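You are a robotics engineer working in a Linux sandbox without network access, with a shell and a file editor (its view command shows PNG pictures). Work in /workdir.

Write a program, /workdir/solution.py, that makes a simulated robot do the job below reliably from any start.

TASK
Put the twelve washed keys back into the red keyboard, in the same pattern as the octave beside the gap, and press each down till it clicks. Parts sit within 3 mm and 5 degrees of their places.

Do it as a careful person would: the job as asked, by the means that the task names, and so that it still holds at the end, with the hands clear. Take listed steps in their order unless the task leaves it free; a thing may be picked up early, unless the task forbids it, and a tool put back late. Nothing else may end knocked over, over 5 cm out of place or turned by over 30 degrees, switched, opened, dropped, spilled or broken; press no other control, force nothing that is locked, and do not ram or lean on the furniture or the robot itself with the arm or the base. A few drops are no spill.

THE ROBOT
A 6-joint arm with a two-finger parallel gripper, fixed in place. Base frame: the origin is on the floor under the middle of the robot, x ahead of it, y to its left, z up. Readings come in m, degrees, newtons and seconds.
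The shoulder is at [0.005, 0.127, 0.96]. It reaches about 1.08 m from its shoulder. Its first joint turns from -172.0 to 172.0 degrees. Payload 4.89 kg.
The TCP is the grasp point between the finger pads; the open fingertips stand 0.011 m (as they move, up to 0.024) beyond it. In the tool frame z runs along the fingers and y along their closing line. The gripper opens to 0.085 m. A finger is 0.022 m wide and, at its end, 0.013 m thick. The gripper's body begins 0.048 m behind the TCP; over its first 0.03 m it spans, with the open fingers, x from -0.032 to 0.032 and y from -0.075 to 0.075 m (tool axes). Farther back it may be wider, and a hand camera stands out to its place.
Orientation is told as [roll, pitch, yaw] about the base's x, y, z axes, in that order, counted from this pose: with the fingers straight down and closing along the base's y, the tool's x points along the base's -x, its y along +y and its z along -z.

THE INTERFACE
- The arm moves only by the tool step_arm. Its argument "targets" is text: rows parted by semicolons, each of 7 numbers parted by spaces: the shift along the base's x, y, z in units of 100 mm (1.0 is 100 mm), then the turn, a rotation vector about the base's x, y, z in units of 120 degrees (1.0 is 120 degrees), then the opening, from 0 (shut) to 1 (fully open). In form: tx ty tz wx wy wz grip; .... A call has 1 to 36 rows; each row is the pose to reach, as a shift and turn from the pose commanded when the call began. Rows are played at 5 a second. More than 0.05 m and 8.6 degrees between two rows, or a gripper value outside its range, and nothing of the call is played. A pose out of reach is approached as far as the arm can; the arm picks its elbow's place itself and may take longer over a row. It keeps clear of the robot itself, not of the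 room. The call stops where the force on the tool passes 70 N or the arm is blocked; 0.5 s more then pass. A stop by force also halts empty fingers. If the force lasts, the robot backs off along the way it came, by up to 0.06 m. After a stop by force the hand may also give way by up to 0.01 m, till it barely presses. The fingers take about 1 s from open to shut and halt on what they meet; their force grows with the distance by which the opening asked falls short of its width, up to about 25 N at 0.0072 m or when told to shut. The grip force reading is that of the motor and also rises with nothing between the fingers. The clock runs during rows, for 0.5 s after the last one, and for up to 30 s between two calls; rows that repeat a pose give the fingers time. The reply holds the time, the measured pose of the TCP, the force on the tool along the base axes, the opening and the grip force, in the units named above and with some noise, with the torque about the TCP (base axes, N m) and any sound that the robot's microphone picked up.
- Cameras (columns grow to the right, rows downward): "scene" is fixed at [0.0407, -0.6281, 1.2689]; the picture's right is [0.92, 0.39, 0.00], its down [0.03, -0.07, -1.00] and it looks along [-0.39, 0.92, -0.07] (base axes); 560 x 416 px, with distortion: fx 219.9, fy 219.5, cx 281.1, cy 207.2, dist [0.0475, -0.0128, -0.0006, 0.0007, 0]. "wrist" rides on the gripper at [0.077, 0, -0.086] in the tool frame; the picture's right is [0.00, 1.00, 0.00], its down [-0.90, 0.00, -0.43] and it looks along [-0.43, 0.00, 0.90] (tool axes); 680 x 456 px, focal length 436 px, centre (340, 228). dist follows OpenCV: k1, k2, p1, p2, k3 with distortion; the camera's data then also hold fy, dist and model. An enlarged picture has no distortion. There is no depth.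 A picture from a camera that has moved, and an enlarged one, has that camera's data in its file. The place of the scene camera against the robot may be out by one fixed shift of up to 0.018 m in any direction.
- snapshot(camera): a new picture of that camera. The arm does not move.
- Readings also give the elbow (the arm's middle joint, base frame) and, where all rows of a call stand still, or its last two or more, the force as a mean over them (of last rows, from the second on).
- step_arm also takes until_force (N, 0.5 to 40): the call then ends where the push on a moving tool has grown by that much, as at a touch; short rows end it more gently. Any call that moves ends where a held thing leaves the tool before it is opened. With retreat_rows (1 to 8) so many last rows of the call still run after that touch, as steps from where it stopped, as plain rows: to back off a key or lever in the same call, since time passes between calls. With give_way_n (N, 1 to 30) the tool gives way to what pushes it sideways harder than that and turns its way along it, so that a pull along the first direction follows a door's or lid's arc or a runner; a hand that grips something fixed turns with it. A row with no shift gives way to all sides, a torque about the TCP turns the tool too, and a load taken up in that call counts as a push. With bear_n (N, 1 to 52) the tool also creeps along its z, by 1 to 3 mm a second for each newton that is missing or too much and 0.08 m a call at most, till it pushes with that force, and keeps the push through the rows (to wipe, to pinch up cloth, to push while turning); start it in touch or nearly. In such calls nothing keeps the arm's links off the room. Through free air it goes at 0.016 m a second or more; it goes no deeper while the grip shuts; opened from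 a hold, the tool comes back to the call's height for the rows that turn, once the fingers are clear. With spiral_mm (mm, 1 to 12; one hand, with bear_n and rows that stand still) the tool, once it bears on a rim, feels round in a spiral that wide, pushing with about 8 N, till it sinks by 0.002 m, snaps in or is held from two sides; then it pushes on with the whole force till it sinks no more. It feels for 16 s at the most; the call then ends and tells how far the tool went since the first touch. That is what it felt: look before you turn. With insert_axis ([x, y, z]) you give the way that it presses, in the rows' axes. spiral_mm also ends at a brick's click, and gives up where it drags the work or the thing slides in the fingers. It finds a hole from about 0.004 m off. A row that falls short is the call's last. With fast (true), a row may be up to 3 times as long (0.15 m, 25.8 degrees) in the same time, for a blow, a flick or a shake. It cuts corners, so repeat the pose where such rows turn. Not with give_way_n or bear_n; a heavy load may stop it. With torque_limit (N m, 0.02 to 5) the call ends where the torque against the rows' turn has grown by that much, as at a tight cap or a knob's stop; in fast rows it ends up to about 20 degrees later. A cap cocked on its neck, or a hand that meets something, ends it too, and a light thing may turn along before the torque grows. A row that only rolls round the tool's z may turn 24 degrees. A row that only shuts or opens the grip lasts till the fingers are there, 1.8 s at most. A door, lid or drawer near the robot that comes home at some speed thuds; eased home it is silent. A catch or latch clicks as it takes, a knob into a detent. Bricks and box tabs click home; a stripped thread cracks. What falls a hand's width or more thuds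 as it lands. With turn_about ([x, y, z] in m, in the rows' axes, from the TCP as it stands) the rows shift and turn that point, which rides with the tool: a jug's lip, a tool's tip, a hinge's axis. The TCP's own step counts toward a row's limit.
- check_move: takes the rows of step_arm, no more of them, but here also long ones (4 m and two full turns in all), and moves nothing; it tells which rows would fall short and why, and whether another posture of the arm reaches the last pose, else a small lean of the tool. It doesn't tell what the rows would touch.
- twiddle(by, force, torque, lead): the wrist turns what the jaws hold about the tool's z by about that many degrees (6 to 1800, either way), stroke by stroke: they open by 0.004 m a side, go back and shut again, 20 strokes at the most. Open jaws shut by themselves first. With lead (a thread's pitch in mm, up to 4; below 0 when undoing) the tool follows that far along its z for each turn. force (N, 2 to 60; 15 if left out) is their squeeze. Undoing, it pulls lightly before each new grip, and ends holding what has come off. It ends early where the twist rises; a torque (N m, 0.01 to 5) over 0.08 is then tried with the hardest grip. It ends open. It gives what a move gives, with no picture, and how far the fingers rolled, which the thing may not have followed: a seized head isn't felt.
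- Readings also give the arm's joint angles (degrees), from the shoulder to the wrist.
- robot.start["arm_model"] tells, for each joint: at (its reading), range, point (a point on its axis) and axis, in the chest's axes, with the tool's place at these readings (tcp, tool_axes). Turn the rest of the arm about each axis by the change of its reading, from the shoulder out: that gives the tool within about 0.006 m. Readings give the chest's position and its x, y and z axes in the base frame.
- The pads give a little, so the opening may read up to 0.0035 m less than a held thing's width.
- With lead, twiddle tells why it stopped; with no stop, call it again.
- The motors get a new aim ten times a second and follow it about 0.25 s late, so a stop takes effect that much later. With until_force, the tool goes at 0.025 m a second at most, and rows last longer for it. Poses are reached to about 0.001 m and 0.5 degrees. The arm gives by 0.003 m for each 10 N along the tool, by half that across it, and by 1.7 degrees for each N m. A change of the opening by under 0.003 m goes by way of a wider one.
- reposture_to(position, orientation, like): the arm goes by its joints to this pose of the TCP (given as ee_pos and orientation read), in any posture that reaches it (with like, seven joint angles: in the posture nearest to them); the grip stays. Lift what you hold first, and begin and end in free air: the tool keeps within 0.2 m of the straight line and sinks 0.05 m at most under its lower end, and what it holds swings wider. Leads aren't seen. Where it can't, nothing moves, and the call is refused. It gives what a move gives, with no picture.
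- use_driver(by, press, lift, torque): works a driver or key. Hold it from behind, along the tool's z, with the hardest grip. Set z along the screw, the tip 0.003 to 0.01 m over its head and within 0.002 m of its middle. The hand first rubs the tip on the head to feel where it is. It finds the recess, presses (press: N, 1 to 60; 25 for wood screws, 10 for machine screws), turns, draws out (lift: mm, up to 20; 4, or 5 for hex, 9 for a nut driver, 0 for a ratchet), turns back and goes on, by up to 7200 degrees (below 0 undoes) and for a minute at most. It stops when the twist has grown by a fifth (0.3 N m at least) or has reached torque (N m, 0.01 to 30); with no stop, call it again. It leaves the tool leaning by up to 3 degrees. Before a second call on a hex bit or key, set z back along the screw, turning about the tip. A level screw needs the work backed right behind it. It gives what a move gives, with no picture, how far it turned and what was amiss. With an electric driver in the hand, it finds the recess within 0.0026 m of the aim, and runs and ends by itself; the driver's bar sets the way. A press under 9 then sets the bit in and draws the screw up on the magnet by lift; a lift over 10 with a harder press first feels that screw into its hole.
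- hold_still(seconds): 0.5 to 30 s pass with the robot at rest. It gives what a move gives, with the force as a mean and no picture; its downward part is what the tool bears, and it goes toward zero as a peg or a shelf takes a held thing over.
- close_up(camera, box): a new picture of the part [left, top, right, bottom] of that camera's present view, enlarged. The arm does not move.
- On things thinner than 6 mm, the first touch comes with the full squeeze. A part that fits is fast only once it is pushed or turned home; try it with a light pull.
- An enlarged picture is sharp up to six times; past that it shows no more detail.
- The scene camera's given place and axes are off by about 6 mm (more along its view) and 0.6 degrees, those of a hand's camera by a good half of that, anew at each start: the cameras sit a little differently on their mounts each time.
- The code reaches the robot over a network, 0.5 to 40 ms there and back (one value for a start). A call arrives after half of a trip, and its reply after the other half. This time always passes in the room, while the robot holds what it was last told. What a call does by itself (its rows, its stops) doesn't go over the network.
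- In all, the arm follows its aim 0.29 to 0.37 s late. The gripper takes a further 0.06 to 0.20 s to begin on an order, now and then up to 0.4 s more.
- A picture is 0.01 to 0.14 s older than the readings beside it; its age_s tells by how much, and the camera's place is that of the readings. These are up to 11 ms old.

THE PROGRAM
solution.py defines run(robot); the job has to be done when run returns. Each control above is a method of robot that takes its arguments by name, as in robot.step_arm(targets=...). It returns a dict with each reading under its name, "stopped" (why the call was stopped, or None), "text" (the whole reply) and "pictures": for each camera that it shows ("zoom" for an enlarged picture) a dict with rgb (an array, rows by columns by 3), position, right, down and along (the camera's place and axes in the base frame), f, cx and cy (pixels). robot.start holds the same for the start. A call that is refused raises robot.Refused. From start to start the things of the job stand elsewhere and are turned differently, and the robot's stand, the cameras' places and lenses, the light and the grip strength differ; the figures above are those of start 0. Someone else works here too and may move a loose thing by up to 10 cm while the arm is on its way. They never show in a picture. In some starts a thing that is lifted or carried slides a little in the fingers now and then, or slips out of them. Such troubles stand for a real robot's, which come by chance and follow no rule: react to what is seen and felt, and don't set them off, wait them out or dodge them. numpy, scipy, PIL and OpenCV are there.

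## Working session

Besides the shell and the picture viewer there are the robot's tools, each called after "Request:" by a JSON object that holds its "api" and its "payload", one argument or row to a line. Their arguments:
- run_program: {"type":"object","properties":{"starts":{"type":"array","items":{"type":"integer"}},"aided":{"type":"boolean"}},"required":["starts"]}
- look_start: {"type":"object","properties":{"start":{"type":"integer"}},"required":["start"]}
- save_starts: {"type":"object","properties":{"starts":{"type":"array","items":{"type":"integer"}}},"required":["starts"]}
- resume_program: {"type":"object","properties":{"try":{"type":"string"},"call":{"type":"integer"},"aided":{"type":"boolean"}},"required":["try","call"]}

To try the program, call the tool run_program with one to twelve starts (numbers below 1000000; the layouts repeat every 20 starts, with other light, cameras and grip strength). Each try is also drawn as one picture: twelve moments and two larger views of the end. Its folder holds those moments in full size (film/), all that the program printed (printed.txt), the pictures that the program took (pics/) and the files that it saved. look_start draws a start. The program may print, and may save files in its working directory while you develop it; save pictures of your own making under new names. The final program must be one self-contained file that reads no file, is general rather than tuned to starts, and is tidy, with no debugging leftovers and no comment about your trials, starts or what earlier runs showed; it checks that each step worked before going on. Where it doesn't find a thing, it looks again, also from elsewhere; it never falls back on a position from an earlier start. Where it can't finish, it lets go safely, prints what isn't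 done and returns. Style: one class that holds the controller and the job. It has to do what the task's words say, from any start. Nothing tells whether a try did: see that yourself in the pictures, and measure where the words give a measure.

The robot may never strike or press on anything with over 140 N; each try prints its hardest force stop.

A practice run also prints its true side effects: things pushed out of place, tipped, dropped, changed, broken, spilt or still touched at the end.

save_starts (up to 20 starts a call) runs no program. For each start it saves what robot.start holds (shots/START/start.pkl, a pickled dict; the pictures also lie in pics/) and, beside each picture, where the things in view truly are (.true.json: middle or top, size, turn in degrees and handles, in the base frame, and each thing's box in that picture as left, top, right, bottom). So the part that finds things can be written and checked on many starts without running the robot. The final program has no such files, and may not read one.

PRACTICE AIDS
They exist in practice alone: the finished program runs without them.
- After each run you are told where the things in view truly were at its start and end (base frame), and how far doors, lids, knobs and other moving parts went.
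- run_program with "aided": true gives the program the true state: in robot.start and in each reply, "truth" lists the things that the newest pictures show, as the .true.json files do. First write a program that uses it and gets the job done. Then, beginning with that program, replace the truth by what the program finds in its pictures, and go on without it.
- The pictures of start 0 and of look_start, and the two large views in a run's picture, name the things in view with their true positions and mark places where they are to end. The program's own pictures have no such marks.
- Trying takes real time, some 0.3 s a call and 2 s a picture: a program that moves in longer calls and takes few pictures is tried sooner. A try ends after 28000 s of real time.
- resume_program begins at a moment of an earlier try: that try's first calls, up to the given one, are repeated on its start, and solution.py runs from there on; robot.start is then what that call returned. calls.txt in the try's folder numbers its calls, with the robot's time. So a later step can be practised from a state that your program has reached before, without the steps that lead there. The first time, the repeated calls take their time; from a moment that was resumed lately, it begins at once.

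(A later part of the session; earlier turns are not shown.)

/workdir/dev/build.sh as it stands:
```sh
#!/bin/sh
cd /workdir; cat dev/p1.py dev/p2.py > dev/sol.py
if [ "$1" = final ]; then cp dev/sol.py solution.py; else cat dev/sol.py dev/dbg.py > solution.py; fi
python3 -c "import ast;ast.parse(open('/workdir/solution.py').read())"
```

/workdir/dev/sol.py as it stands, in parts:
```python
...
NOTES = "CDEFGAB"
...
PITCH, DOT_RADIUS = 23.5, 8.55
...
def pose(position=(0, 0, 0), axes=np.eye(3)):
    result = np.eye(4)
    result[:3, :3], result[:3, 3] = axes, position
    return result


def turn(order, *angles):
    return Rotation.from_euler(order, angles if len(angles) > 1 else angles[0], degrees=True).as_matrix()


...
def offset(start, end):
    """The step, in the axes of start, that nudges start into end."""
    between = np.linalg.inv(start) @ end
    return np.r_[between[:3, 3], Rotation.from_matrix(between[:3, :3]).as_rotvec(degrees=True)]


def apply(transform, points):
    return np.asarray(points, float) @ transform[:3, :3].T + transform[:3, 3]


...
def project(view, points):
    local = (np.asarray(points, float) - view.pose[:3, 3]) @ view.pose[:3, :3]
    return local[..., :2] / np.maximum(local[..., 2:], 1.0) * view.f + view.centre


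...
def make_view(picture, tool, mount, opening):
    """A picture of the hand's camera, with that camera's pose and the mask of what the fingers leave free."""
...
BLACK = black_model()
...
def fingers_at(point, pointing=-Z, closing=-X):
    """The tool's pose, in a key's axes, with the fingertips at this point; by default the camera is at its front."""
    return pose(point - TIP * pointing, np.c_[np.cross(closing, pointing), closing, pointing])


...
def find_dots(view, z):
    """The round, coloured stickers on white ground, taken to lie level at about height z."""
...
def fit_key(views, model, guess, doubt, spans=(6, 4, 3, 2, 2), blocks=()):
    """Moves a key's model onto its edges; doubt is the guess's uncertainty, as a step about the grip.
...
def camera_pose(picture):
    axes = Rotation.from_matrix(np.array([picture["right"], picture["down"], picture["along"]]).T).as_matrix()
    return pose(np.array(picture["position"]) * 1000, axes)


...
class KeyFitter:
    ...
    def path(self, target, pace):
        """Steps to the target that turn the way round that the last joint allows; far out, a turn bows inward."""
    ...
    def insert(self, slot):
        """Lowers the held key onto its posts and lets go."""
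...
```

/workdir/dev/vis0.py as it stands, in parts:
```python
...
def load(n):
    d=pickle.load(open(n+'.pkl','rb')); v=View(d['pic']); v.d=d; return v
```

Request:
{"api": "run_program", "payload": {
  "starts": [106,107,108,109,110,111,112,113,114,115]
}}

```text
start 106: the program ran to its end; ended at 561 s after 382 calls; force stops 0; side effects: none; picture: runs/037_start106/film.png
truly, at the start (base frame, m): practice keyboard middle [0.625, 0.694, 0.75], turned -86.0 degrees; red dot key middle [0.589, 0.278, 0.734], turned -90.0 degrees; orange dot key middle [0.589, 0.058, 0.734], turned -90.0 degrees; yellow dot key middle [0.589, 0.19, 0.734], turned -90.0 degrees; green dot key middle [0.589, 0.102, 0.734], turned -90.0 degrees; blue dot key middle [0.589, 0.322, 0.734], turned -90.0 degrees; purple dot key middle [0.589, 0.146, 0.734], turned -90.0 degrees; pink dot key middle [0.589, 0.234, 0.734], turned -90.0 degrees; black key middle [0.707, 0.3, 0.739], turned -90.0 degrees; black key middle [0.707, 0.245, 0.739], turned -90.0 degrees; black key middle [0.707, 0.19, 0.739], turned -90.0 degrees; black key middle [0.707, 0.135, 0.739], turned -90.0 degrees; black key middle [0.707, 0.08, 0.739], turned -90.0 degrees; drying tray middle [0.635, 0.19, 0.726], turned -90.0 degrees
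truly, at the end (base frame, m): practice keyboard middle [0.625, 0.694, 0.75], turned -86.0 degrees; red dot key middle [0.599, 0.67, 0.746], turned -86.0 degrees; orange dot key middle [0.601, 0.647, 0.746], turned -86.0 degrees; yellow dot key middle [0.603, 0.623, 0.746], turned -86.0 degrees; green dot key middle [0.605, 0.6, 0.746], turned -86.0 degrees; blue dot key middle [0.607, 0.577, 0.746], turned -86.0 degrees; purple dot key middle [0.608, 0.553, 0.746], turned -86.0 degrees; pink dot key middle [0.61, 0.53, 0.746], turned -86.0 degrees; black key middle [0.625, 0.662, 0.752], turned -86.0 degrees; black key middle [0.627, 0.635, 0.752], turned -85.0 degrees; black key middle [0.63, 0.594, 0.751], turned -86.0 degrees; black key middle [0.632, 0.567, 0.752], turned -86.0 degrees; black key middle [0.634, 0.54, 0.752], turned -86.0 degrees; keyboard leaflet middle [0.877, 0.474, 0.853], turned -89.0 degrees
All twelve keys are home.

start 107: the program ran to its end; ended at 506 s after 360 calls; force stops 0; side effects: none; picture: runs/037_start107/film.png
truly, at the start (base frame, m): practice keyboard middle [0.029, 0.831, 0.75], turned -45.0 degrees; red dot key middle [0.22, 0.542, 0.734], turned -45.0 degrees; orange dot key middle [0.375, 0.387, 0.734], turned -45.0 degrees; yellow dot key middle [0.282, 0.48, 0.734], turned -45.0 degrees; green dot key middle [0.344, 0.418, 0.734], turned -45.0 degrees; blue dot key middle [0.189, 0.573, 0.734], turned -45.0 degrees; purple dot key middle [0.313, 0.449, 0.734], turned -45.0 degrees; pink dot key middle [0.251, 0.511, 0.734], turned -45.0 degrees; black key middle [0.288, 0.641, 0.739], turned -45.0 degrees; black key middle [0.327, 0.602, 0.739], turned -45.0 degrees; black key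 middle [0.366, 0.564, 0.739], turned -45.0 degrees; black key middle [0.404, 0.525, 0.739], turned -45.0 degrees; black key middle [0.443, 0.486, 0.739], turned -45.0 degrees; tall power valve middle [0.625, 0.187, 0.796], turned -35.0 degrees; bulbous rectifier valve middle [0.585, 0.147, 0.802], turned -15.0 degrees; valve guard middle [0.463, 0.159, 0.747], turned 45.0 degrees
truly, at the end (base frame, m): practice keyboard middle [0.029, 0.831, 0.75], turned -45.0 degrees; red dot key middle [0.025, 0.797, 0.746], turned -45.0 degrees; orange dot key middle [0.041, 0.78, 0.746], turned -45.0 degrees; yellow dot key middle [0.058, 0.764, 0.746], turned -45.0 degrees; green dot key middle [0.075, 0.747, 0.746], turned -45.0 degrees; blue dot key middle [0.092, 0.731, 0.746], turned -45.0 degrees; purple dot key middle [0.108, 0.714, 0.746], turned -45.0 degrees; pink dot key middle [0.125, 0.698, 0.746], turned -45.0 degrees; black key middle [0.049, 0.808, 0.752], turned -45.0 degrees; black key middle [0.069, 0.788, 0.751], turned -45.0 degrees; black key middle [0.098, 0.759, 0.751], turned -45.0 degrees; black key middle [0.117, 0.74, 0.752], turned -45.0 degrees; black key middle [0.137, 0.721, 0.752], turned -44.0 degrees; keyboard leaflet middle [0.223, 0.947, 0.853], turned -44.0 degrees
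Setback: the fingers did not close on the key.
All twelve keys are home.

start 108: the program ran to its end; ended at 516 s after 367 calls; force stops 0; side effects: none; picture: runs/037_start108/film.png
truly, at the start (base frame, m): practice keyboard middle [0.037, 0.837, 0.75], turned -55.0 degrees; red dot key middle [0.255, 0.578, 0.734], turned -45.0 degrees; orange dot key middle [0.411, 0.422, 0.734], turned -45.0 degrees; yellow dot key middle [0.317, 0.515, 0.734], turned -45.0 degrees; green dot key middle [0.38, 0.453, 0.734], turned -45.0 degrees; blue dot key middle [0.224, 0.609, 0.734], turned -45.0 degrees; purple dot key middle [0.349, 0.484, 0.734], turned -45.0 degrees; pink dot key middle [0.286, 0.547, 0.734], turned -45.0 degrees; black key middle [0.323, 0.677, 0.739], turned -45.0 degrees; black key middle [0.362, 0.638, 0.739], turned -45.0 degrees; black key middle [0.401, 0.599, 0.739], turned -45.0 degrees; black key middle [0.44, 0.56, 0.739], turned -45.0 degrees; black key middle [0.479, 0.521, 0.739], turned -45.0 degrees; drying tray middle [0.35, 0.548, 0.726], turned -45.0 degrees
truly, at the end (base frame, m): practice keyboard middle [0.037, 0.837, 0.75], turned -55.0 degrees; red dot key middle [0.027, 0.803, 0.746], turned -55.0 degrees; orange dot key middle [0.04, 0.784, 0.746], turned -55.0 degrees; yellow dot key middle [0.054, 0.765, 0.746], turned -55.0 degrees; green dot key middle [0.068, 0.746, 0.746], turned -55.0 degrees; blue dot key middle [0.081, 0.727, 0.746], turned -55.0 degrees; purple dot key middle [0.095, 0.708, 0.746], turned -55.0 degrees; pink dot key middle [0.108, 0.688, 0.746], turned -55.0 degrees; black key middle [0.052, 0.81, 0.752], turned -55.0 degrees; black key middle [0.069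, 0.787, 0.752], turned -55.0 degrees; black key middle [0.092, 0.754, 0.752], turned -55.0 degrees; black key middle [0.108, 0.732, 0.751], turned -55.0 degrees; black key middle [0.124, 0.71, 0.751], turned -55.0 degrees; keyboard leaflet middle [0.21, 1.026, 0.853], turned -45.0 degrees
All twelve keys are home.

start 109: the program ran to its end; ended at 509 s after 359 calls; force stops 0; side effects: none; picture: runs/037_start109/film.png
truly, at the start (base frame, m): practice keyboard middle [0.139, 0.792, 0.75], turned -48.0 degrees; red dot key middle [0.361, 0.542, 0.734], turned -45.0 degrees; orange dot key middle [0.517, 0.387, 0.734], turned -45.0 degrees; yellow dot key middle [0.424, 0.48, 0.734], turned -45.0 degrees; green dot key middle [0.486, 0.418, 0.734], turned -45.0 degrees; blue dot key middle [0.33, 0.573, 0.734], turned -45.0 degrees; purple dot key middle [0.455, 0.449, 0.734], turned -45.0 degrees; pink dot key middle [0.392, 0.511, 0.734], turned -45.0 degrees; black key middle [0.429, 0.641, 0.739], turned -45.0 degrees; black key middle [0.468, 0.602, 0.739], turned -45.0 degrees; black key middle [0.507, 0.564, 0.739], turned -45.0 degrees; black key middle [0.546, 0.525, 0.739], turned -45.0 degrees; black key middle [0.585, 0.486, 0.739], turned -45.0 degrees; drying tray middle [0.456, 0.513, 0.726], turned -45.0 degrees
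truly, at the end (base frame, m): practice keyboard middle [0.139, 0.792, 0.75], turned -48.0 degrees; red dot key middle [0.133, 0.758, 0.746], turned -48.0 degrees; orange dot key middle [0.148, 0.74, 0.746], turned -48.0 degrees; yellow dot key middle [0.164, 0.722, 0.746], turned -49.0 degrees; green dot key middle [0.179, 0.705, 0.746], turned -48.0 degrees; blue dot key middle [0.195, 0.687, 0.746], turned -48.0 degrees; purple dot key middle [0.211, 0.67, 0.746], turned -48.0 degrees; pink dot key middle [0.226, 0.652, 0.746], turned -48.0 degrees; black key middle [0.157, 0.767, 0.752], turned -49.0 degrees; black key middle [0.176, 0.746, 0.751], turned -49.0 degrees; black key middle [0.203, 0.715, 0.752], turned -48.0 degrees; black key middle [0.221, 0.695, 0.752], turned -48.0 degrees; black key middle [0.239, 0.675, 0.751], turned -49.0 degrees; keyboard leaflet middle [0.369, 0.942, 0.853], turned -44.0 degrees
All twelve keys are home.

start 110: the program ran to its end; ended at 633 s after 464 calls; force stops 0; side effects: none; picture: runs/037_start110/film.png
truly, at the start (base frame, m): practice keyboard middle [0.041, 0.767, 0.75], turned -44.0 degrees; red dot key middle [0.255, 0.507, 0.734], turned -45.0 degrees; orange dot key middle [0.411, 0.351, 0.734], turned -45.0 degrees; yellow dot key middle [0.317, 0.445, 0.734], turned -45.0 degrees; green dot key middle [0.38, 0.383, 0.734], turned -45.0 degrees; blue dot key middle [0.224, 0.538, 0.734], turned -45.0 degrees; purple dot key middle [0.349, 0.414, 0.734], turned -45.0 degrees; pink dot key middle [0.286, 0.476, 0.734], turned -45.0 degrees; black key middle [0.323, 0.606, 0.739], turned -45.0 degrees; black key middle [0.362, 0.567, 0.739], turned -45.0 degrees; black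 key middle [0.401, 0.528, 0.739], turned -45.0 degrees; black key middle [0.44, 0.489, 0.739], turned -45.0 degrees; black key middle [0.479, 0.45, 0.739], turned -45.0 degrees; drying tray middle [0.35, 0.477, 0.726], turned -45.0 degrees; keyboard leaflet middle [0.205, 0.96, 0.853], turned -48.0 degrees
truly, at the end (base frame, m): practice keyboard middle [0.044, 0.768, 0.75], turned -43.0 degrees; red dot key middle [0.04, 0.734, 0.746], turned -43.0 degrees; orange dot key middle [0.058, 0.718, 0.746], turned -43.0 degrees; yellow dot key middle [0.075, 0.702, 0.746], turned -43.0 degrees; green dot key middle [0.092, 0.686, 0.746], turned -43.0 degrees; blue dot key middle [0.109, 0.67, 0.746], turned -43.0 degrees; purple dot key middle [0.127, 0.654, 0.746], turned -43.0 degrees; pink dot key middle [0.144, 0.638, 0.746], turned -43.0 degrees; black key middle [0.064, 0.746, 0.752], turned -43.0 degrees; black key middle [0.085, 0.727, 0.751], turned -43.0 degrees; black key middle [0.115, 0.699, 0.752], turned -43.0 degrees; black key middle [0.135, 0.68, 0.752], turned -43.0 degrees; black key middle [0.155, 0.662, 0.751], turned -43.0 degrees; keyboard leaflet middle [0.205, 0.96, 0.853], turned -48.0 degrees
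Setback: the key would not go into its slot.
All twelve keys are home.

start 111: the program ran to its end; ended at 659 s after 487 calls; force stops 0; side effects: none; picture: runs/037_start111/film.png
truly, at the start (base frame, m): practice keyboard middle [0.016, 0.713, 0.75], turned -43.0 degrees; red dot key middle [0.22, 0.472, 0.734], turned -45.0 degrees; orange dot key middle [0.375, 0.316, 0.734], turned -45.0 degrees; yellow dot key middle [0.282, 0.409, 0.734], turned -45.0 degrees; green dot key middle [0.344, 0.347, 0.734], turned -45.0 degrees; blue dot key middle [0.189, 0.503, 0.734], turned -45.0 degrees; purple dot key middle [0.313, 0.378, 0.734], turned -45.0 degrees; pink dot key middle [0.251, 0.441, 0.734], turned -45.0 degrees; black key middle [0.288, 0.571, 0.739], turned -45.0 degrees; black key middle [0.327, 0.532, 0.739], turned -45.0 degrees; black key middle [0.366, 0.493, 0.739], turned -45.0 degrees; black key middle [0.404, 0.454, 0.739], turned -45.0 degrees; black key middle [0.443, 0.415, 0.739], turned -45.0 degrees; drying tray middle [0.315, 0.442, 0.726], turned -45.0 degrees; tall power valve middle [0.625, 0.116, 0.796], turned -35.0 degrees
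truly, at the end (base frame, m): practice keyboard middle [0.019, 0.715, 0.75], turned -42.0 degrees; red dot key middle [0.016, 0.681, 0.746], turned -42.0 degrees; orange dot key middle [0.034, 0.665, 0.746], turned -42.0 degrees; yellow dot key middle [0.051, 0.649, 0.746], turned -42.0 degrees; green dot key middle [0.068, 0.633, 0.746], turned -42.0 degrees; blue dot key middle [0.086, 0.617, 0.746], turned -42.0 degrees; purple dot key middle [0.103, 0.602, 0.746], turned -42.0 degrees; pink dot key middle [0.12, 0.586, 0.746], turned -42.0 degrees; black key middle [0.091, 0.646, 0.752], turned -42.0 degrees; black key middle [0.061, 0.674, 0.752], turned -42.0 degrees; black key middle [0.111, 0.628, 0.752], turned -42.0 degrees; black key middle [0.131, 0.609, 0.751], turned -42.0 degrees; black key middle [0.04, 0.693, 0.751], turned -42.0 degrees; keyboard leaflet middle [0.138, 0.946, 0.853], turned -44.0 degrees
Setback: the keyboard is no longer where it was.
All twelve keys are home.

start 112: the program ran to its end; ended at 486 s after 348 calls; force stops 0; side effects: none; picture: runs/037_start112/film.png
truly, at the start (base frame, m): practice keyboard middle [0.012, 0.785, 0.75], turned -50.0 degrees; red dot key middle [0.22, 0.542, 0.734], turned -45.0 degrees; orange dot key middle [0.375, 0.387, 0.734], turned -45.0 degrees; yellow dot key middle [0.282, 0.48, 0.734], turned -45.0 degrees; green dot key middle [0.344, 0.418, 0.734], turned -45.0 degrees; blue dot key middle [0.189, 0.573, 0.734], turned -45.0 degrees; purple dot key middle [0.313, 0.449, 0.734], turned -45.0 degrees; pink dot key middle [0.251, 0.511, 0.734], turned -45.0 degrees; black key middle [0.288, 0.641, 0.739], turned -45.0 degrees; black key middle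 [0.327, 0.602, 0.739], turned -45.0 degrees; black key middle [0.366, 0.564, 0.739], turned -45.0 degrees; black key middle [0.404, 0.525, 0.739], turned -45.0 degrees; black key middle [0.443, 0.486, 0.739], turned -45.0 degrees
truly, at the end (base frame, m): practice keyboard middle [0.012, 0.785, 0.75], turned -50.0 degrees; red dot key middle [0.004, 0.751, 0.746], turned -50.0 degrees; orange dot key middle [0.019, 0.733, 0.746], turned -50.0 degrees; yellow dot key middle [0.034, 0.715, 0.746], turned -50.0 degrees; green dot key middle [0.049, 0.697, 0.746], turned -50.0 degrees; blue dot key middle [0.064, 0.679, 0.746], turned -50.0 degrees; purple dot key middle [0.079, 0.661, 0.746], turned -50.0 degrees; pink dot key middle [0.094, 0.643, 0.746], turned -50.0 degrees; black key middle [0.029, 0.76, 0.751], turned -50.0 degrees; black key middle [0.047, 0.738, 0.752], turned -50.0 degrees; black key middle [0.073, 0.707, 0.751], turned -50.0 degrees; black key middle [0.09, 0.686, 0.751], turned -51.0 degrees; black key middle [0.107, 0.666, 0.752], turned -50.0 degrees; keyboard leaflet middle [0.224, 0.945, 0.853], turned -45.0 degrees
All twelve keys are home.

start 113: the program ran to its end; ended at 512 s after 343 calls; force stops 0; side effects: none; picture: runs/037_start113/film.png
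truly, at the start (base frame, m): practice keyboard middle [0.025, 0.928, 0.75], turned -42.0 degrees; red dot key middle [0.255, 0.648, 0.734], turned -45.0 degrees; orange dot key middle [0.411, 0.493, 0.734], turned -45.0 degrees; yellow dot key middle [0.317, 0.586, 0.734], turned -45.0 degrees; green dot key middle [0.38, 0.524, 0.734], turned -45.0 degrees; blue dot key middle [0.224, 0.68, 0.734], turned -45.0 degrees; purple dot key middle [0.349, 0.555, 0.734], turned -45.0 degrees; pink dot key middle [0.286, 0.617, 0.734], turned -45.0 degrees; black key middle [0.323, 0.747, 0.739], turned -45.0 degrees; black key middle [0.362, 0.709, 0.739], turned -45.0 degrees; black key middle [0.401, 0.67, 0.739], turned -45.0 degrees; black key middle [0.44, 0.631, 0.739], turned -45.0 degrees; black key middle [0.479, 0.592, 0.739], turned -45.0 degrees
truly, at the end (base frame, m): practice keyboard middle [0.025, 0.928, 0.75], turned -42.0 degrees; red dot key middle [0.022, 0.894, 0.746], turned -42.0 degrees; orange dot key middle [0.04, 0.878, 0.746], turned -42.0 degrees; yellow dot key middle [0.057, 0.862, 0.746], turned -42.0 degrees; green dot key middle [0.074, 0.846, 0.746], turned -42.0 degrees; blue dot key middle [0.092, 0.831, 0.746], turned -42.0 degrees; purple dot key middle [0.109, 0.815, 0.746], turned -42.0 degrees; pink dot key middle [0.127, 0.799, 0.746], turned -42.0 degrees; black key middle [0.046, 0.906, 0.752], turned -42.0 degrees; black key middle [0.067, 0.887, 0.751], turned -42.0 degrees; black key middle [0.097, 0.859, 0.751], turned -42.0 degrees; black key middle [0.117, 0.841, 0.752], turned -42.0 degrees; black key middle [0.137, 0.823, 0.751], turned -42.0 degrees; keyboard leaflet middle [0.274, 1.045, 0.853], turned -45.0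 degrees
All twelve keys are home.

start 114: the program ran to its end; ended at 483 s after 326 calls; force stops 0; side effects: none; picture: runs/037_start114/film.png
truly, at the start (base frame, m): practice keyboard middle [0.103, 0.821, 0.75], turned -47.0 degrees; red dot key middle [0.326, 0.578, 0.734], turned -45.0 degrees; orange dot key middle [0.482, 0.422, 0.734], turned -45.0 degrees; yellow dot key middle [0.388, 0.515, 0.734], turned -45.0 degrees; green dot key middle [0.45, 0.453, 0.734], turned -45.0 degrees; blue dot key middle [0.295, 0.609, 0.734], turned -45.0 degrees; purple dot key middle [0.419, 0.484, 0.734], turned -45.0 degrees; pink dot key middle [0.357, 0.547, 0.734], turned -45.0 degrees; black key middle [0.394, 0.677, 0.739], turned -45.0 degrees; black key middle [0.433, 0.638, 0.739], turned -45.0 degrees; black key middle [0.472, 0.599, 0.739], turned -45.0 degrees; black key middle [0.511, 0.56, 0.739], turned -45.0 degrees; black key middle [0.549, 0.521, 0.739], turned -45.0 degrees; tall power valve middle [0.612, 0.103, 0.796], turned -70.0 degrees; valve guard middle [0.569, 0.194, 0.747], turned 45.0 degrees; short preamp valve middle [0.652, 0.143, 0.785], turned -65.0 degrees
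truly, at the end (base frame, m): practice keyboard middle [0.103, 0.821, 0.75], turned -47.0 degrees; red dot key middle [0.098, 0.786, 0.746], turned -47.0 degrees; orange dot key middle [0.114, 0.769, 0.746], turned -47.0 degrees; yellow dot key middle [0.13, 0.752, 0.746], turned -47.0 degrees; green dot key middle [0.146, 0.735, 0.746], turned -47.0 degrees; blue dot key middle [0.162, 0.718, 0.746], turned -47.0 degrees; purple dot key middle [0.178, 0.701, 0.746], turned -47.0 degrees; pink dot key middle [0.194, 0.683, 0.746], turned -47.0 degrees; black key middle [0.122, 0.797, 0.751], turned -47.0 degrees; black key middle [0.141, 0.776, 0.751], turned -47.0 degrees; black key middle [0.17, 0.746, 0.751], turned -47.0 degrees; black key middle [0.188, 0.726, 0.751], turned -47.0 degrees; black key middle [0.206, 0.707, 0.751], turned -47.0 degrees; keyboard leaflet middle [0.305, 1.021, 0.853], turned -45.0 degrees
All twelve keys are home.

start 115: the program ran to its end; ended at 526 s after 378 calls; force stops 0; side effects: none; picture: runs/037_start115/film.png
truly, at the start (base frame, m): practice keyboard middle [0.039, 0.747, 0.75], turned -51.0 degrees; red dot key middle [0.255, 0.507, 0.734], turned -45.0 degrees; orange dot key middle [0.411, 0.351, 0.734], turned -45.0 degrees; yellow dot key middle [0.317, 0.445, 0.734], turned -45.0 degrees; green dot key middle [0.38, 0.383, 0.734], turned -45.0 degrees; blue dot key middle [0.224, 0.538, 0.734], turned -45.0 degrees; purple dot key middle [0.349, 0.414, 0.734], turned -45.0 degrees; pink dot key middle [0.286, 0.476, 0.734], turned -45.0 degrees; black key middle [0.323, 0.606, 0.739], turned -45.0 degrees; black key middle [0.362, 0.567, 0.739], turned -45.0 degrees; black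 key middle [0.401, 0.528, 0.739], turned -45.0 degrees; black key middle [0.44, 0.489, 0.739], turned -45.0 degrees; black key middle [0.479, 0.45, 0.739], turned -45.0 degrees; drying tray middle [0.35, 0.477, 0.726], turned -45.0 degrees; valve guard middle [0.499, 0.124, 0.747], turned 45.0 degrees; bulbous rectifier valve middle [0.621, 0.112, 0.802], turned -15.0 degrees
truly, at the end (base frame, m): practice keyboard middle [0.039, 0.747, 0.75], turned -51.0 degrees; red dot key middle [0.03, 0.713, 0.746], turned -51.0 degrees; orange dot key middle [0.045, 0.695, 0.746], turned -51.0 degrees; yellow dot key middle [0.06, 0.676, 0.746], turned -51.0 degrees; green dot key middle [0.074, 0.658, 0.746], turned -51.0 degrees; blue dot key middle [0.089, 0.64, 0.746], turned -51.0 degrees; purple dot key middle [0.104, 0.621, 0.746], turned -51.0 degrees; pink dot key middle [0.118, 0.603, 0.746], turned -51.0 degrees; black key middle [0.056, 0.721, 0.752], turned -51.0 degrees; black key middle [0.073, 0.699, 0.751], turned -51.0 degrees; black key middle [0.099, 0.667, 0.752], turned -51.0 degrees; black key middle [0.116, 0.646, 0.752], turned -51.0 degrees; black key middle [0.133, 0.625, 0.752], turned -51.0 degrees; keyboard leaflet middle [0.225, 0.933, 0.853], turned -47.0 degrees
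All twelve keys are home.
```

```bash
cd /workdir/runs; ls 037_start110 | head; ls 037_start110/pics | wc -l; head -c 1200 037_start110/calls.txt; echo; cat 037_start110/printed.txt
```

```text
calls.txt
film
film.png
pics
printed.txt
solution.py
130
1 0.1 s snapshot
2 1.5 s step_arm
3 1.5 s check_move
4 5.0 s step_arm
5 5.0 s snapshot
6 5.3 s check_move
7 7.9 s step_arm
8 7.9 s snapshot
9 8.0 s check_move
10 11.3 s step_arm
11 11.3 s snapshot
12 11.4 s check_move
13 13.7 s step_arm
14 13.7 s snapshot
15 13.8 s check_move
16 16.0 s step_arm
17 16.0 s snapshot
18 16.1 s check_move
19 18.2 s step_arm
20 18.2 s snapshot
21 18.3 s check_move
22 21.6 s step_arm
23 21.6 s snapshot
24 24.3 s check_move
25 24.3 s check_move
26 24.3 s check_move
27 24.3 s check_move
28 24.3 s check_move
29 24.3 s check_move
30 24.4 s check_move
31 24.4 s check_move
32 24.4 s check_move
33 24.4 s check_move
34 24.4 s check_move
35 24.4 s check_move
36 26.9 s step_arm
37 26.9 s check_move
38 30.8 s step_arm
39 30.8 s snapshot
40 30.9 s check_move
41 32.5 s step_arm
42 32.5 s snapshot
43 32.7 s check_move
44 34.9 s step_arm
45 34.9 s snapshot
46 35.0 s check_move
47 35.0 s check_move
48 35.0 s check_move
49 35.0 s check_move
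50 37.9 s step_arm
51 37.9 s snapshot
52 47.0 s check_move
53 49.5 s step_arm
54 49.5 s snapshot
55 51.2 s step_arm
56 52.6 s step_arm
57 54.7 s step_arm
58 56.3 s step_arm
59 57.7 s step_arm
60 60.6 s step_arm
61 60.6 s snapshot
62 62
Setback: the key would not go into its slot.
All twelve keys are home.
```

```bash
cd /workdir/dev; cp ../solution.py final_a.py; ./build.sh
```

```text
(no output)
```

Request:
{"api": "run_program", "payload": {
  "starts": [110,111]
}}

```text
start 110: the program ran to its end; ended at 535 s after 388 calls; force stops 0; side effects: none; picture: runs/038_start110/film.png
truly, at the start (base frame, m): practice keyboard middle [0.041, 0.767, 0.75], turned -44.0 degrees; red dot key middle [0.255, 0.507, 0.734], turned -45.0 degrees; orange dot key middle [0.411, 0.351, 0.734], turned -45.0 degrees; yellow dot key middle [0.317, 0.445, 0.734], turned -45.0 degrees; green dot key middle [0.38, 0.383, 0.734], turned -45.0 degrees; blue dot key middle [0.224, 0.538, 0.734], turned -45.0 degrees; purple dot key middle [0.349, 0.414, 0.734], turned -45.0 degrees; pink dot key middle [0.286, 0.476, 0.734], turned -45.0 degrees; black key middle [0.323, 0.606, 0.739], turned -45.0 degrees; black key middle [0.362, 0.567, 0.739], turned -45.0 degrees; black key middle [0.401, 0.528, 0.739], turned -45.0 degrees; black key middle [0.44, 0.489, 0.739], turned -45.0 degrees; black key middle [0.479, 0.45, 0.739], turned -45.0 degrees; drying tray middle [0.35, 0.477, 0.726], turned -45.0 degrees; keyboard leaflet middle [0.205, 0.96, 0.853], turned -48.0 degrees
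truly, at the end (base frame, m): practice keyboard middle [0.041, 0.767, 0.75], turned -44.0 degrees; red dot key middle [0.038, 0.732, 0.746], turned -44.0 degrees; orange dot key middle [0.055, 0.716, 0.746], turned -44.0 degrees; yellow dot key middle [0.072, 0.7, 0.746], turned -44.0 degrees; green dot key middle [0.089, 0.684, 0.746], turned -43.0 degrees; blue dot key middle [0.106, 0.668, 0.746], turned -44.0 degrees; purple dot key middle [0.123, 0.651, 0.746], turned -44.0 degrees; pink dot key middle [0.14, 0.635, 0.746], turned -44.0 degrees; black key middle [0.061, 0.744, 0.752], turned -44.0 degrees; black key middle [0.082, 0.725, 0.751], turned -44.0 degrees; black key middle [0.112, 0.696, 0.752], turned -44.0 degrees; black key middle [0.131, 0.677, 0.752], turned -44.0 degrees; black key middle [0.151, 0.659, 0.751], turned -44.0 degrees; keyboard leaflet middle [0.205, 0.96, 0.853], turned -48.0 degrees
All twelve keys are home.

start 111: the program ran to its end; ended at 549 s after 391 calls; force stops 0; side effects: none; picture: runs/038_start111/film.png
truly, at the start (base frame, m): practice keyboard middle [0.016, 0.713, 0.75], turned -43.0 degrees; red dot key middle [0.22, 0.472, 0.734], turned -45.0 degrees; orange dot key middle [0.375, 0.316, 0.734], turned -45.0 degrees; yellow dot key middle [0.282, 0.409, 0.734], turned -45.0 degrees; green dot key middle [0.344, 0.347, 0.734], turned -45.0 degrees; blue dot key middle [0.189, 0.503, 0.734], turned -45.0 degrees; purple dot key middle [0.313, 0.378, 0.734], turned -45.0 degrees; pink dot key middle [0.251, 0.441, 0.734], turned -45.0 degrees; black key middle [0.288, 0.571, 0.739], turned -45.0 degrees; black key middle [0.327, 0.532, 0.739], turned -45.0 degrees; black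 key middle [0.366, 0.493, 0.739], turned -45.0 degrees; black key middle [0.404, 0.454, 0.739], turned -45.0 degrees; black key middle [0.443, 0.415, 0.739], turned -45.0 degrees; drying tray middle [0.315, 0.442, 0.726], turned -45.0 degrees; tall power valve middle [0.625, 0.116, 0.796], turned -35.0 degrees
truly, at the end (base frame, m): practice keyboard middle [0.016, 0.713, 0.75], turned -43.0 degrees; red dot key middle [0.013, 0.679, 0.746], turned -43.0 degrees; orange dot key middle [0.03, 0.663, 0.746], turned -43.0 degrees; yellow dot key middle [0.048, 0.647, 0.746], turned -43.0 degrees; green dot key middle [0.065, 0.631, 0.746], turned -43.0 degrees; blue dot key middle [0.082, 0.614, 0.746], turned -43.0 degrees; purple dot key middle [0.099, 0.598, 0.746], turned -43.0 degrees; pink dot key middle [0.116, 0.582, 0.746], turned -43.0 degrees; black key middle [0.037, 0.69, 0.751], turned -43.0 degrees; black key middle [0.057, 0.671, 0.752], turned -43.0 degrees; black key middle [0.088, 0.643, 0.752], turned -43.0 degrees; black key middle [0.107, 0.625, 0.752], turned -43.0 degrees; black key middle [0.127, 0.606, 0.752], turned -43.0 degrees; keyboard leaflet middle [0.138, 0.946, 0.853], turned -44.0 degrees
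All twelve keys are home.
```

```bash
cd /workdir/runs; ls 037_start110/pics | head -8; cat 037_start110/pics/$(ls 037_start110/pics | grep json | sed -n 9p); echo
cat > /workdir/dev/t30.py <<'E'
import sys,glob,json,numpy as np,cv2
sys.path.insert(0,'/workdir/dev')
from sol import *
np.set_printoptions(precision=1,suppress=True,linewidth=200)
run=sys.argv[1]; kb=pose((float(sys.argv[2]),float(sys.argv[3]),756.5),turn('z',float(sys.argv[4])))
times=[l.split() for l in open(f'/workdir/runs/{run}/calls.txt')]
snaps=[(t[0],t[1]) for t in times if t[-1]=='snapshot']
for i,f in enumerate(sorted(glob.glob(f'/workdir/runs/{run}/pics/*.json'))):
    if 'wrist' not in f: continue
    j=json.load(open(f)); rgb=cv2.imread(f[:-5]+'.png')[...,::-1] if glob.glob(f[:-5]+'.png') else cv2.imread(f[:-5]+'.jpg')[...,::-1]
    p=dict(j,rgb=rgb)
    cp=camera_pose(p)
    v=SimpleNamespace(rgb=rgb.astype(np.float32),low=rgb.min(2).astype(np.float32),f=j['f'],pose=cp,centre=np.array([j['cx'],j['cy']])-.5)
    out=[]
    for d in find_dots(v,756.5):
        q=apply(np.linalg.inv(kb),d.point); k=round(q[0]/PITCH)
        if abs(q[1])<12 and -7<=k<=7 and d.note==NOTES[k%7]: out.append((k,q[0]-k*PITCH,q[1]))
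    out.sort()
    print(f.split('/')[-1][:-5], apply(np.linalg.inv(kb),cp[:3,3]), ' '.join('%d:%.1f,%.1f'%o for o in out[:1]+out[1:][-1:]), len(out))
E
grep -m1 -A2 "locate_keyboard" 038_start110/log.txt | cut -c1-200; grep -m1 "calibrate" 038_start111/log.txt | cut -c1-200
```

```text
000_scene.json
000_scene.png
000_wrist.json
000_wrist.png
001_scene.json
001_scene.png
005_wrist.json
005_wrist.png
{"position": [-0.1581, 0.7537, 0.9739], "right": [-0.6574, 0.626, -0.4193], "down": [0.4924, 0.7782, 0.3899], "along": [0.5704, 0.0499, -0.8198], "f": 436.5, "cx": 340.0, "cy": 228.0, "age_s": 0.018}
 t0 locate_keyboard() leans  n=12
  t0 find_keyboard() -> view0
   t0 look_from_above([138.9 750.3 740. ]) -> view0
  t5 calibrate(view0) -> True kb [-21.1 642.2 756. ][  0.   0. -43.] mount [-0.5 -4.1  2.9 -0.1 -0.1  0.1]
```

```bash
cd /workdir/runs; grep -m1 "calibrate" 038_start110/log.txt | cut -c1-200; python3 ../dev/t30.py 037_start111 -21.1 642.2 -43 | awk '$NF>0' | cut -c1-100
```

```text
  t5 calibrate(view0) -> True kb [  2.9 696.2 756.3][  0.    0.  -43.5] mount [ 2.8 -3.4  5.5  0.1 -0.1  0.2]
005_wrist [ 67.7  35.6 388.3] -7:-4.5,-1.3 -1:-3.0,-1.1 7
009_wrist [-33.  -38.1 215.9] -7:-4.6,0.1 -1:-1.9,0.5 7
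013_wrist [ 38.5 -72.7 218. ] -7:-3.5,2.9 -1:-0.5,3.2 7
016_wrist [  -2.7 -206.3  196.2] -7:-5.2,3.2 7:2.2,4.0 8
019_wrist [ -3.5 -56.6 280.8] -7:-3.8,2.3 7:0.7,3.2 8
023_wrist [-160.6  -72.8  215.3] -7:-3.1,2.2 7:0.7,2.9 8
026_wrist [-130.6  -41.4  216.6] -7:0.4,3.0 7:6.0,3.8 8
044_wrist [427.9 -22.7 388.5] 7:-4.2,0.6 1
047_wrist [381.  -39.8 398.4] 7:-3.7,1.2 1
050_wrist [572.6 -70.4 343.9] -5:-9.5,0.4 7:-4.7,1.4 6
057_wrist [191.2 -69.4 335.3] 7:-3.2,1.2 1
071_wrist [ -1.8 -35.2 153.5] -4:-3.6,2.3 -1:-1.4,2.5 4
101_wrist [ 22.  -31.9 151.8] -3:-3.4,2.4 -1:-2.1,2.5 3
125_wrist [ 53.4 -32.8 146.7] -2:-3.7,2.6 0:-2.3,2.7 3
133_wrist [ 53.7 -31.2 152.2] -2:-3.7,2.4 0:-2.4,2.5 3
156_wrist [ 68.6 -29.1 154.2] -1:-3.8,2.1 7:1.6,2.6 5
174_wrist [246.7 -43.8 141.4] 7:-3.3,2.8 1
183_wrist [ 91.5 -33.  153.6] 0:-3.6,2.4 7:0.9,3.0 4
191_wrist [ 92.  -31.2 151.1] 0:-3.7,2.2 7:0.9,2.8 4
216_wrist [121.5 -31.  155. ] 1:-3.7,2.1 7:0.2,2.5 4
249_wrist [147.  -34.4 150.3] 2:-3.5,2.3 7:-0.5,2.7 4
285_wrist [ 10.1 -16.8 160.3] -4:-3.8,2.1 5:1.5,2.8 10
299_wrist [  8.9 -15.5 156.2] -3:-2.6,3.3 4:1.7,4.5 8
313_wrist [ 10.4 -13.3 157.1] -3:-2.2,4.0 4:2.3,5.8 8
328_wrist [  9.8 -12.7 156.5] -4:-2.1,4.6 4:2.4,7.3 9
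340_wrist [ 89.1 -71.  389.8] -7:-3.7,1.4 6:-0.3,5.6 14
344_wrist [ 89.2 -72.9 389. ] -7:-3.7,1.6 6:-0.3,5.8 14
347_wrist [-29.5 -38.  214.5] -7:-3.1,1.9 0:0.2,4.3 8
350_wrist [ 40.4 -65.5 218.3] -7:-2.1,4.6 3:2.8,7.9 11
353_wrist [   3.9 -204.6  197.2] -7:-3.6,4.9 7:3.6,9.6 15
356_wrist [ -0.7 -51.4 281.1] -7:-2.1,4.1 7:2.5,8.7 15
359_wrist [-160.8  -65.3  211.8] -7:-1.8,4.2 7:1.8,8.7 15
362_wrist [-125.4  -38.2  217.6] -6:2.2,5.4 7:7.1,9.6 14
378_wrist [377.3 -33.9 313. ] 7:-2.7,7.0 1
381_wrist [536.3 -53.9 265.2] 0:-8.0,4.7 6:-5.2,6.6 7
400_wrist [ 38.5 -14.  162.8] -2:-1.9,5.2 6:2.5,7.9 9
429_wrist [ 81.4 -14.6 161.3] -1:-2.4,5.4 7:2.7,8.0 9
453_wrist [108.7 -11.3 162.9] 0:-2.4,5.5 7:1.8,7.9 8
477_wrist [134.2 -11.3 162.5] 2:-1.8,6.2 7:1.2,7.9 6
485_wrist [136.3 -10.8 159.2] 2:-1.6,6.2 7:1.4,7.8 6
511_wrist [ 11.9 -12.6 159.8] -4:-2.2,4.3 5:3.1,7.3 10
525_wrist [ 72.3 -23.4 277.8] -5:-2.6,3.9 7:1.8,7.8 13
528_wrist [201.3 -48.3 233.5] -7:-5.1,3.4 7:2.0,8.1 15
531_wrist [  71.4 -134.   212.8] -4:-3.0,4.6 7:2.4,8.3 12
534_wrist [-58.4 -49.7 235.8] -3:-1.8,4.4 7:0.8,7.5 11
```

```bash
cd /workdir/runs; python3 ../dev/t30.py 037_start110 2.9 696.2 -43.5 | awk '$NF>0' | cut -c1-100 | tail -28; ls 037_start111/pics | grep png | sed -n 28,42p | tr '\n' ' '; python3 - <<'E'
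import cv2,numpy as np,glob
fs=sorted(glob.glob('/workdir/runs/037_start111/pics/*wrist.png'))
i=[k for k,f in enumerate(fs) if '285_' in f][0]
ims=[cv2.imread(f) for f in (fs[i-1],fs[i],fs[i+3],[f for f in fs if '400_' in f][0])]
cv2.imwrite('/workdir/pics/a.png',np.vstack([np.hstack(ims[:2]),np.hstack(ims[2:])]))
E
```

```text
146_wrist [ 66.3 -30.7 154. ] -1:-0.1,1.3 7:8.1,2.2 5
162_wrist [266.9 -41.9 144. ] 7:-0.5,1.6 1
170_wrist [ 94.9 -29.3 153.6] 0:0.0,1.4 7:7.1,2.1 5
195_wrist [119.7 -33.  149.5] 1:-0.4,1.6 7:5.9,2.2 4
220_wrist [145.  -32.2 152.6] 2:-0.3,1.3 7:4.9,1.9 4
257_wrist [ 11.9 -18.1 160.3] -4:-0.3,1.0 4:7.5,1.7 9
264_wrist [  9.6 -16.  161.5] -4:-0.1,0.8 4:7.4,1.6 9
289_wrist [ 35.2 -18.4 159.6] -3:-0.4,0.8 5:7.2,1.6 9
312_wrist [ 80.8 -17.3 158.9] -1:-0.6,0.7 7:7.4,1.6 9
337_wrist [108.6 -15.6 161.8] 0:-0.6,0.7 7:6.3,1.5 8
371_wrist [136.  -17.8 157.5] 2:0.2,0.8 7:5.1,1.3 6
381_wrist [133.7 -15.5 154.1] 2:0.6,0.6 7:5.5,1.2 6
392_wrist [134.4 -12.9 153.3] 2:1.0,2.6 7:6.1,3.7 6
402_wrist [134.7 -12.1 152.4] 2:1.7,3.6 7:6.9,5.4 6
425_wrist [ 92.6 -71.4 388.9] -7:-1.1,4.3 7:4.9,10.0 15
429_wrist [ 91.3 -71.8 389.2] -7:-1.3,4.5 7:5.0,10.3 15
432_wrist [-26.5 -34.7 219.8] -7:0.4,4.6 0:5.4,7.5 8
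435_wrist [ 47.9 -67.6 214.8] -7:3.1,2.9 3:8.6,6.6 11
438_wrist [   6.7 -207.1  200.2] -7:0.4,3.8 7:10.4,10.0 15
441_wrist [  4.2 -53.5 282.1] -7:0.9,3.3 7:8.8,9.0 15
444_wrist [-154.5  -69.9  218.2] -7:1.8,3.5 6:11.3,9.2 14
447_wrist [-123.5  -41.   219.6] -6:3.9,1.2 4:11.3,5.6 11
465_wrist [559.2 -36.5 265.7] 2:-0.2,3.8 7:2.3,5.7 6
484_wrist [136.1  -9.1 160.5] 2:2.3,4.2 7:7.0,6.4 6
500_wrist [ 77.  -29.  276.5] -5:0.7,2.4 7:7.5,7.5 13
503_wrist [206.  -46.1 237.2] -7:1.2,1.7 7:7.9,6.9 15
506_wrist [  76.  -137.8  216.1] -4:0.7,2.7 7:8.0,7.6 12
509_wrist [-54.7 -50.6 237.6] -3:1.4,3.4 7:8.4,8.0 11
216_wrist.png 240_wrist.png 249_wrist.png 264_wrist.png 267_wrist.png 270_wrist.png 273_wrist.png 276_wrist.png 285_wrist.png 299_wrist.png 313_wrist.png 328_wrist.png 340_wrist.png 341_scene.png 344_wrist.png 
```

View /workdir/pics/a.png

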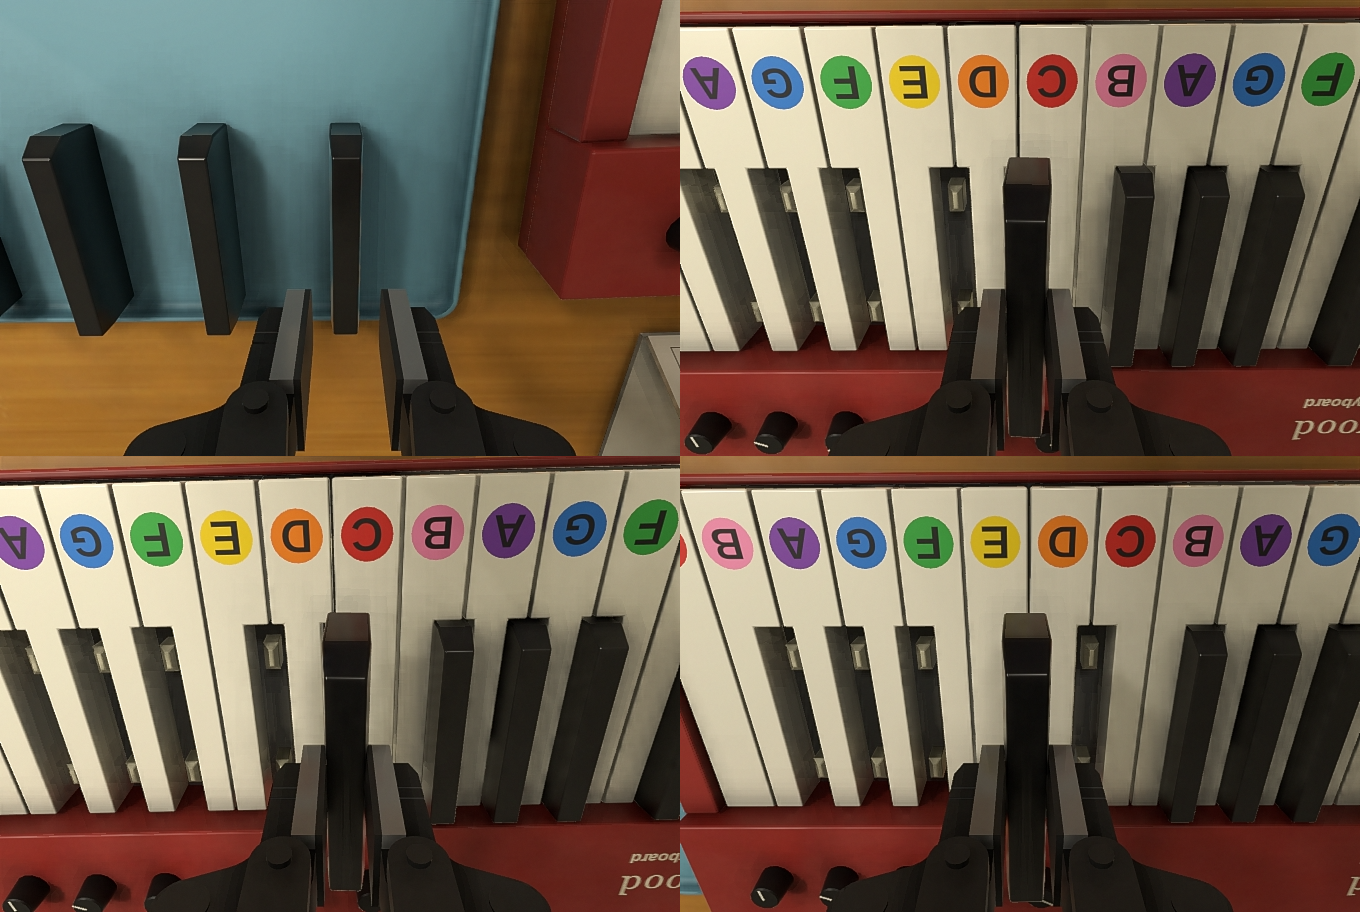

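```bash
cd /workdir/dev; cat > t31.py <<'E'
import sys,glob,json,numpy as np,cv2,pickle
sys.path.insert(0,'/workdir/dev')
from sol import *
np.set_printoptions(precision=1,suppress=True,linewidth=200)
run,ref=sys.argv[1:3]
V=pickle.load(open(f'/workdir/runs/{ref}/views.pkl','rb')); given=V[0]['mount']; mount=V[-1]['mount']
times={int(l.split()[0]):l.split()[1] for l in open(f'/workdir/runs/{run}/calls.txt')}
grip=fingers_at(BLACK.grip); nominal=np.linalg.inv(grip)
held=nominal; ims=[]
for n in sys.argv[3:]:
    if n=='/': held=nominal; print(); continue
    f=f'/workdir/runs/{run}/pics/{int(n):03d}_wrist'
    j=json.load(open(f+'.json')); p=dict(j,rgb=cv2.imread(f+'.png')[...,::-1])
    tool=camera_pose(p)@np.linalg.inv(given)
    v=make_view(p,tool,mount,10.5)
    guess=tool@held
    key=fit_key([v],BLACK,guess,(.3,4,4,5,.2,.3),(12,8,5,3,2,2))
    o=offset(guess@pose(BLACK.grip),key.pose@pose(BLACK.grip))
    tight=(abs(o[1:4])<(1.2,2,1.5)).all()
    k2=fit_key([v],BLACK,guess,(.3,.5,.03,.03,.03,.3))
    print(n,'free',offset(tool@nominal@pose(BLACK.grip),key.pose@pose(BLACK.grip)),'%.2f'%key.score,'tight' if tight else 'FREE',offset(tool@nominal@pose(BLACK.grip),k2.pose@pose(BLACK.grip)),'%.2f'%k2.score)
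    key=k2 if tight else key
    held=np.linalg.inv(tool)@key.pose
    im=cv2.resize(p['rgb'][120:456,270:420,::-1].copy(),None,fx=2.5,fy=2.5,interpolation=cv2.INTER_CUBIC)
    im=np.uint8(255*(im/255.)**.55)
    for face in BLACK.faces:
        px=(project(v,apply(key.pose,BLACK.corners[face]))-(270,120)+.5)*2.5-.5
        for q in px: cv2.circle(im,tuple(np.round(q).astype(int)),2,(0,255,0),-1)
    ims.append(im)
cv2.imwrite('/workdir/pics/a.png',np.hstack(ims[:4]))
E
python3 t31.py 037_start110 038_start110 257 264 / 289 / 312 / 337 / 371 381 392 402 / 484; echo ----; python3 t31.py 037_start111 038_start111 285 299 328 / 400 / 429 / 453 / 477 485 / 511
```

```text
257 free [-0.  -0.4 -0.9  0.3  0.   0. ] 0.73 tight [ 0.  -0.7 -0.   0.  -0.   0.2] 0.61
264 free [ 0.2 -0.4 -0.8  0.3 -0.   0.4] 0.77 tight [ 0.1 -0.7 -0.   0.  -0.   0.4] 0.68

289 free [-0.1  0.3  4.3  0.9 -0.   0.4] 0.92 FREE [-0.   1.5  0.   0.   0.   0. ] 0.66

312 free [-0.2 -1.5  4.7  0.5 -0.   0.3] 0.86 FREE [-0.1 -0.1  0.  -0.  -0.  -0.1] 0.56

337 free [-0.1 -0.6  0.  -0.1  0.   0.1] 0.77 tight [-0.1 -0.5 -0.  -0.   0.   0.1] 0.77

371 free [-0.4 -0.4  7.1  0.5 -0.   0.3] 0.83 FREE [-0.   1.8  0.  -0.   0.  -0.1] 0.66
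381 free [-0.6 -1.2  9.7  0.9 -0.1  0.5] 0.90 FREE [-0.4 -0.4  7.1  0.5 -0.   0.5] 0.86
392 free [-0.7 -1.3 10.   0.9 -0.1  0.6] 0.91 tight [-0.6 -1.2  9.7  0.9 -0.1  0.6] 0.92
402 free [-0.7 -1.3 10.   0.9 -0.1  0.6] 0.90 tight [-0.6 -1.2  9.7  0.9 -0.1  0.6] 0.91

484 free [ 0.1 -0.6 -0.6  0.7 -0.   0.3] 0.76 tight [ 0.1 -0.8 -0.  -0.  -0.   0.3] 0.71
----
285 free [-0.  -1.5  4.7 -0.3  0.  -0.1] 0.82 FREE [ 0.2  0.3  0.  -0.   0.  -0.2] 0.51
299 free [ 0.  -1.2  3.8 -0.9  0.  -0.1] 0.92 tight [-0.1 -1.5  4.7 -0.3  0.  -0. ] 0.82
328 free [-0.1 -1.5  4.3 -1.4 -0.   0.1] 0.91 tight [-0.1 -1.3  4.7 -0.3  0.   0.1] 0.72

400 free [-0.3  0.1 -1.2 -0.2 -0.  -0.2] 0.75 tight [-0.2 -0.2  0.  -0.  -0.  -0.2] 0.70

429 free [-0.3  1.1 -0.5  0.2 -0.  -0.1] 0.78 tight [-0.2  0.8 -0.  -0.  -0.  -0.1] 0.79

453 free [ 0.  -1.7  3.6  0.9 -0.  -0.1] 0.95 FREE [-0.1 -0.5 -0.  -0.  -0.  -0. ] 0.66

477 free [-0.1  1.5  0.  -0.1 -0.   0.1] 0.77 FREE [-0.   1.5 -0.  -0.  -0.   0.1] 0.77
485 free [-0.1  1.7 -0.2  0.  -0.   0.2] 0.74 tight [-0.1  1.6  0.  -0.1 -0.   0.2] 0.77

511 free [-0.3  0.3 -0.2  0.7 -0.  -0.3] 0.78 tight [-0.1  0.3  0.   0.  -0.   0.1] 0.58
```

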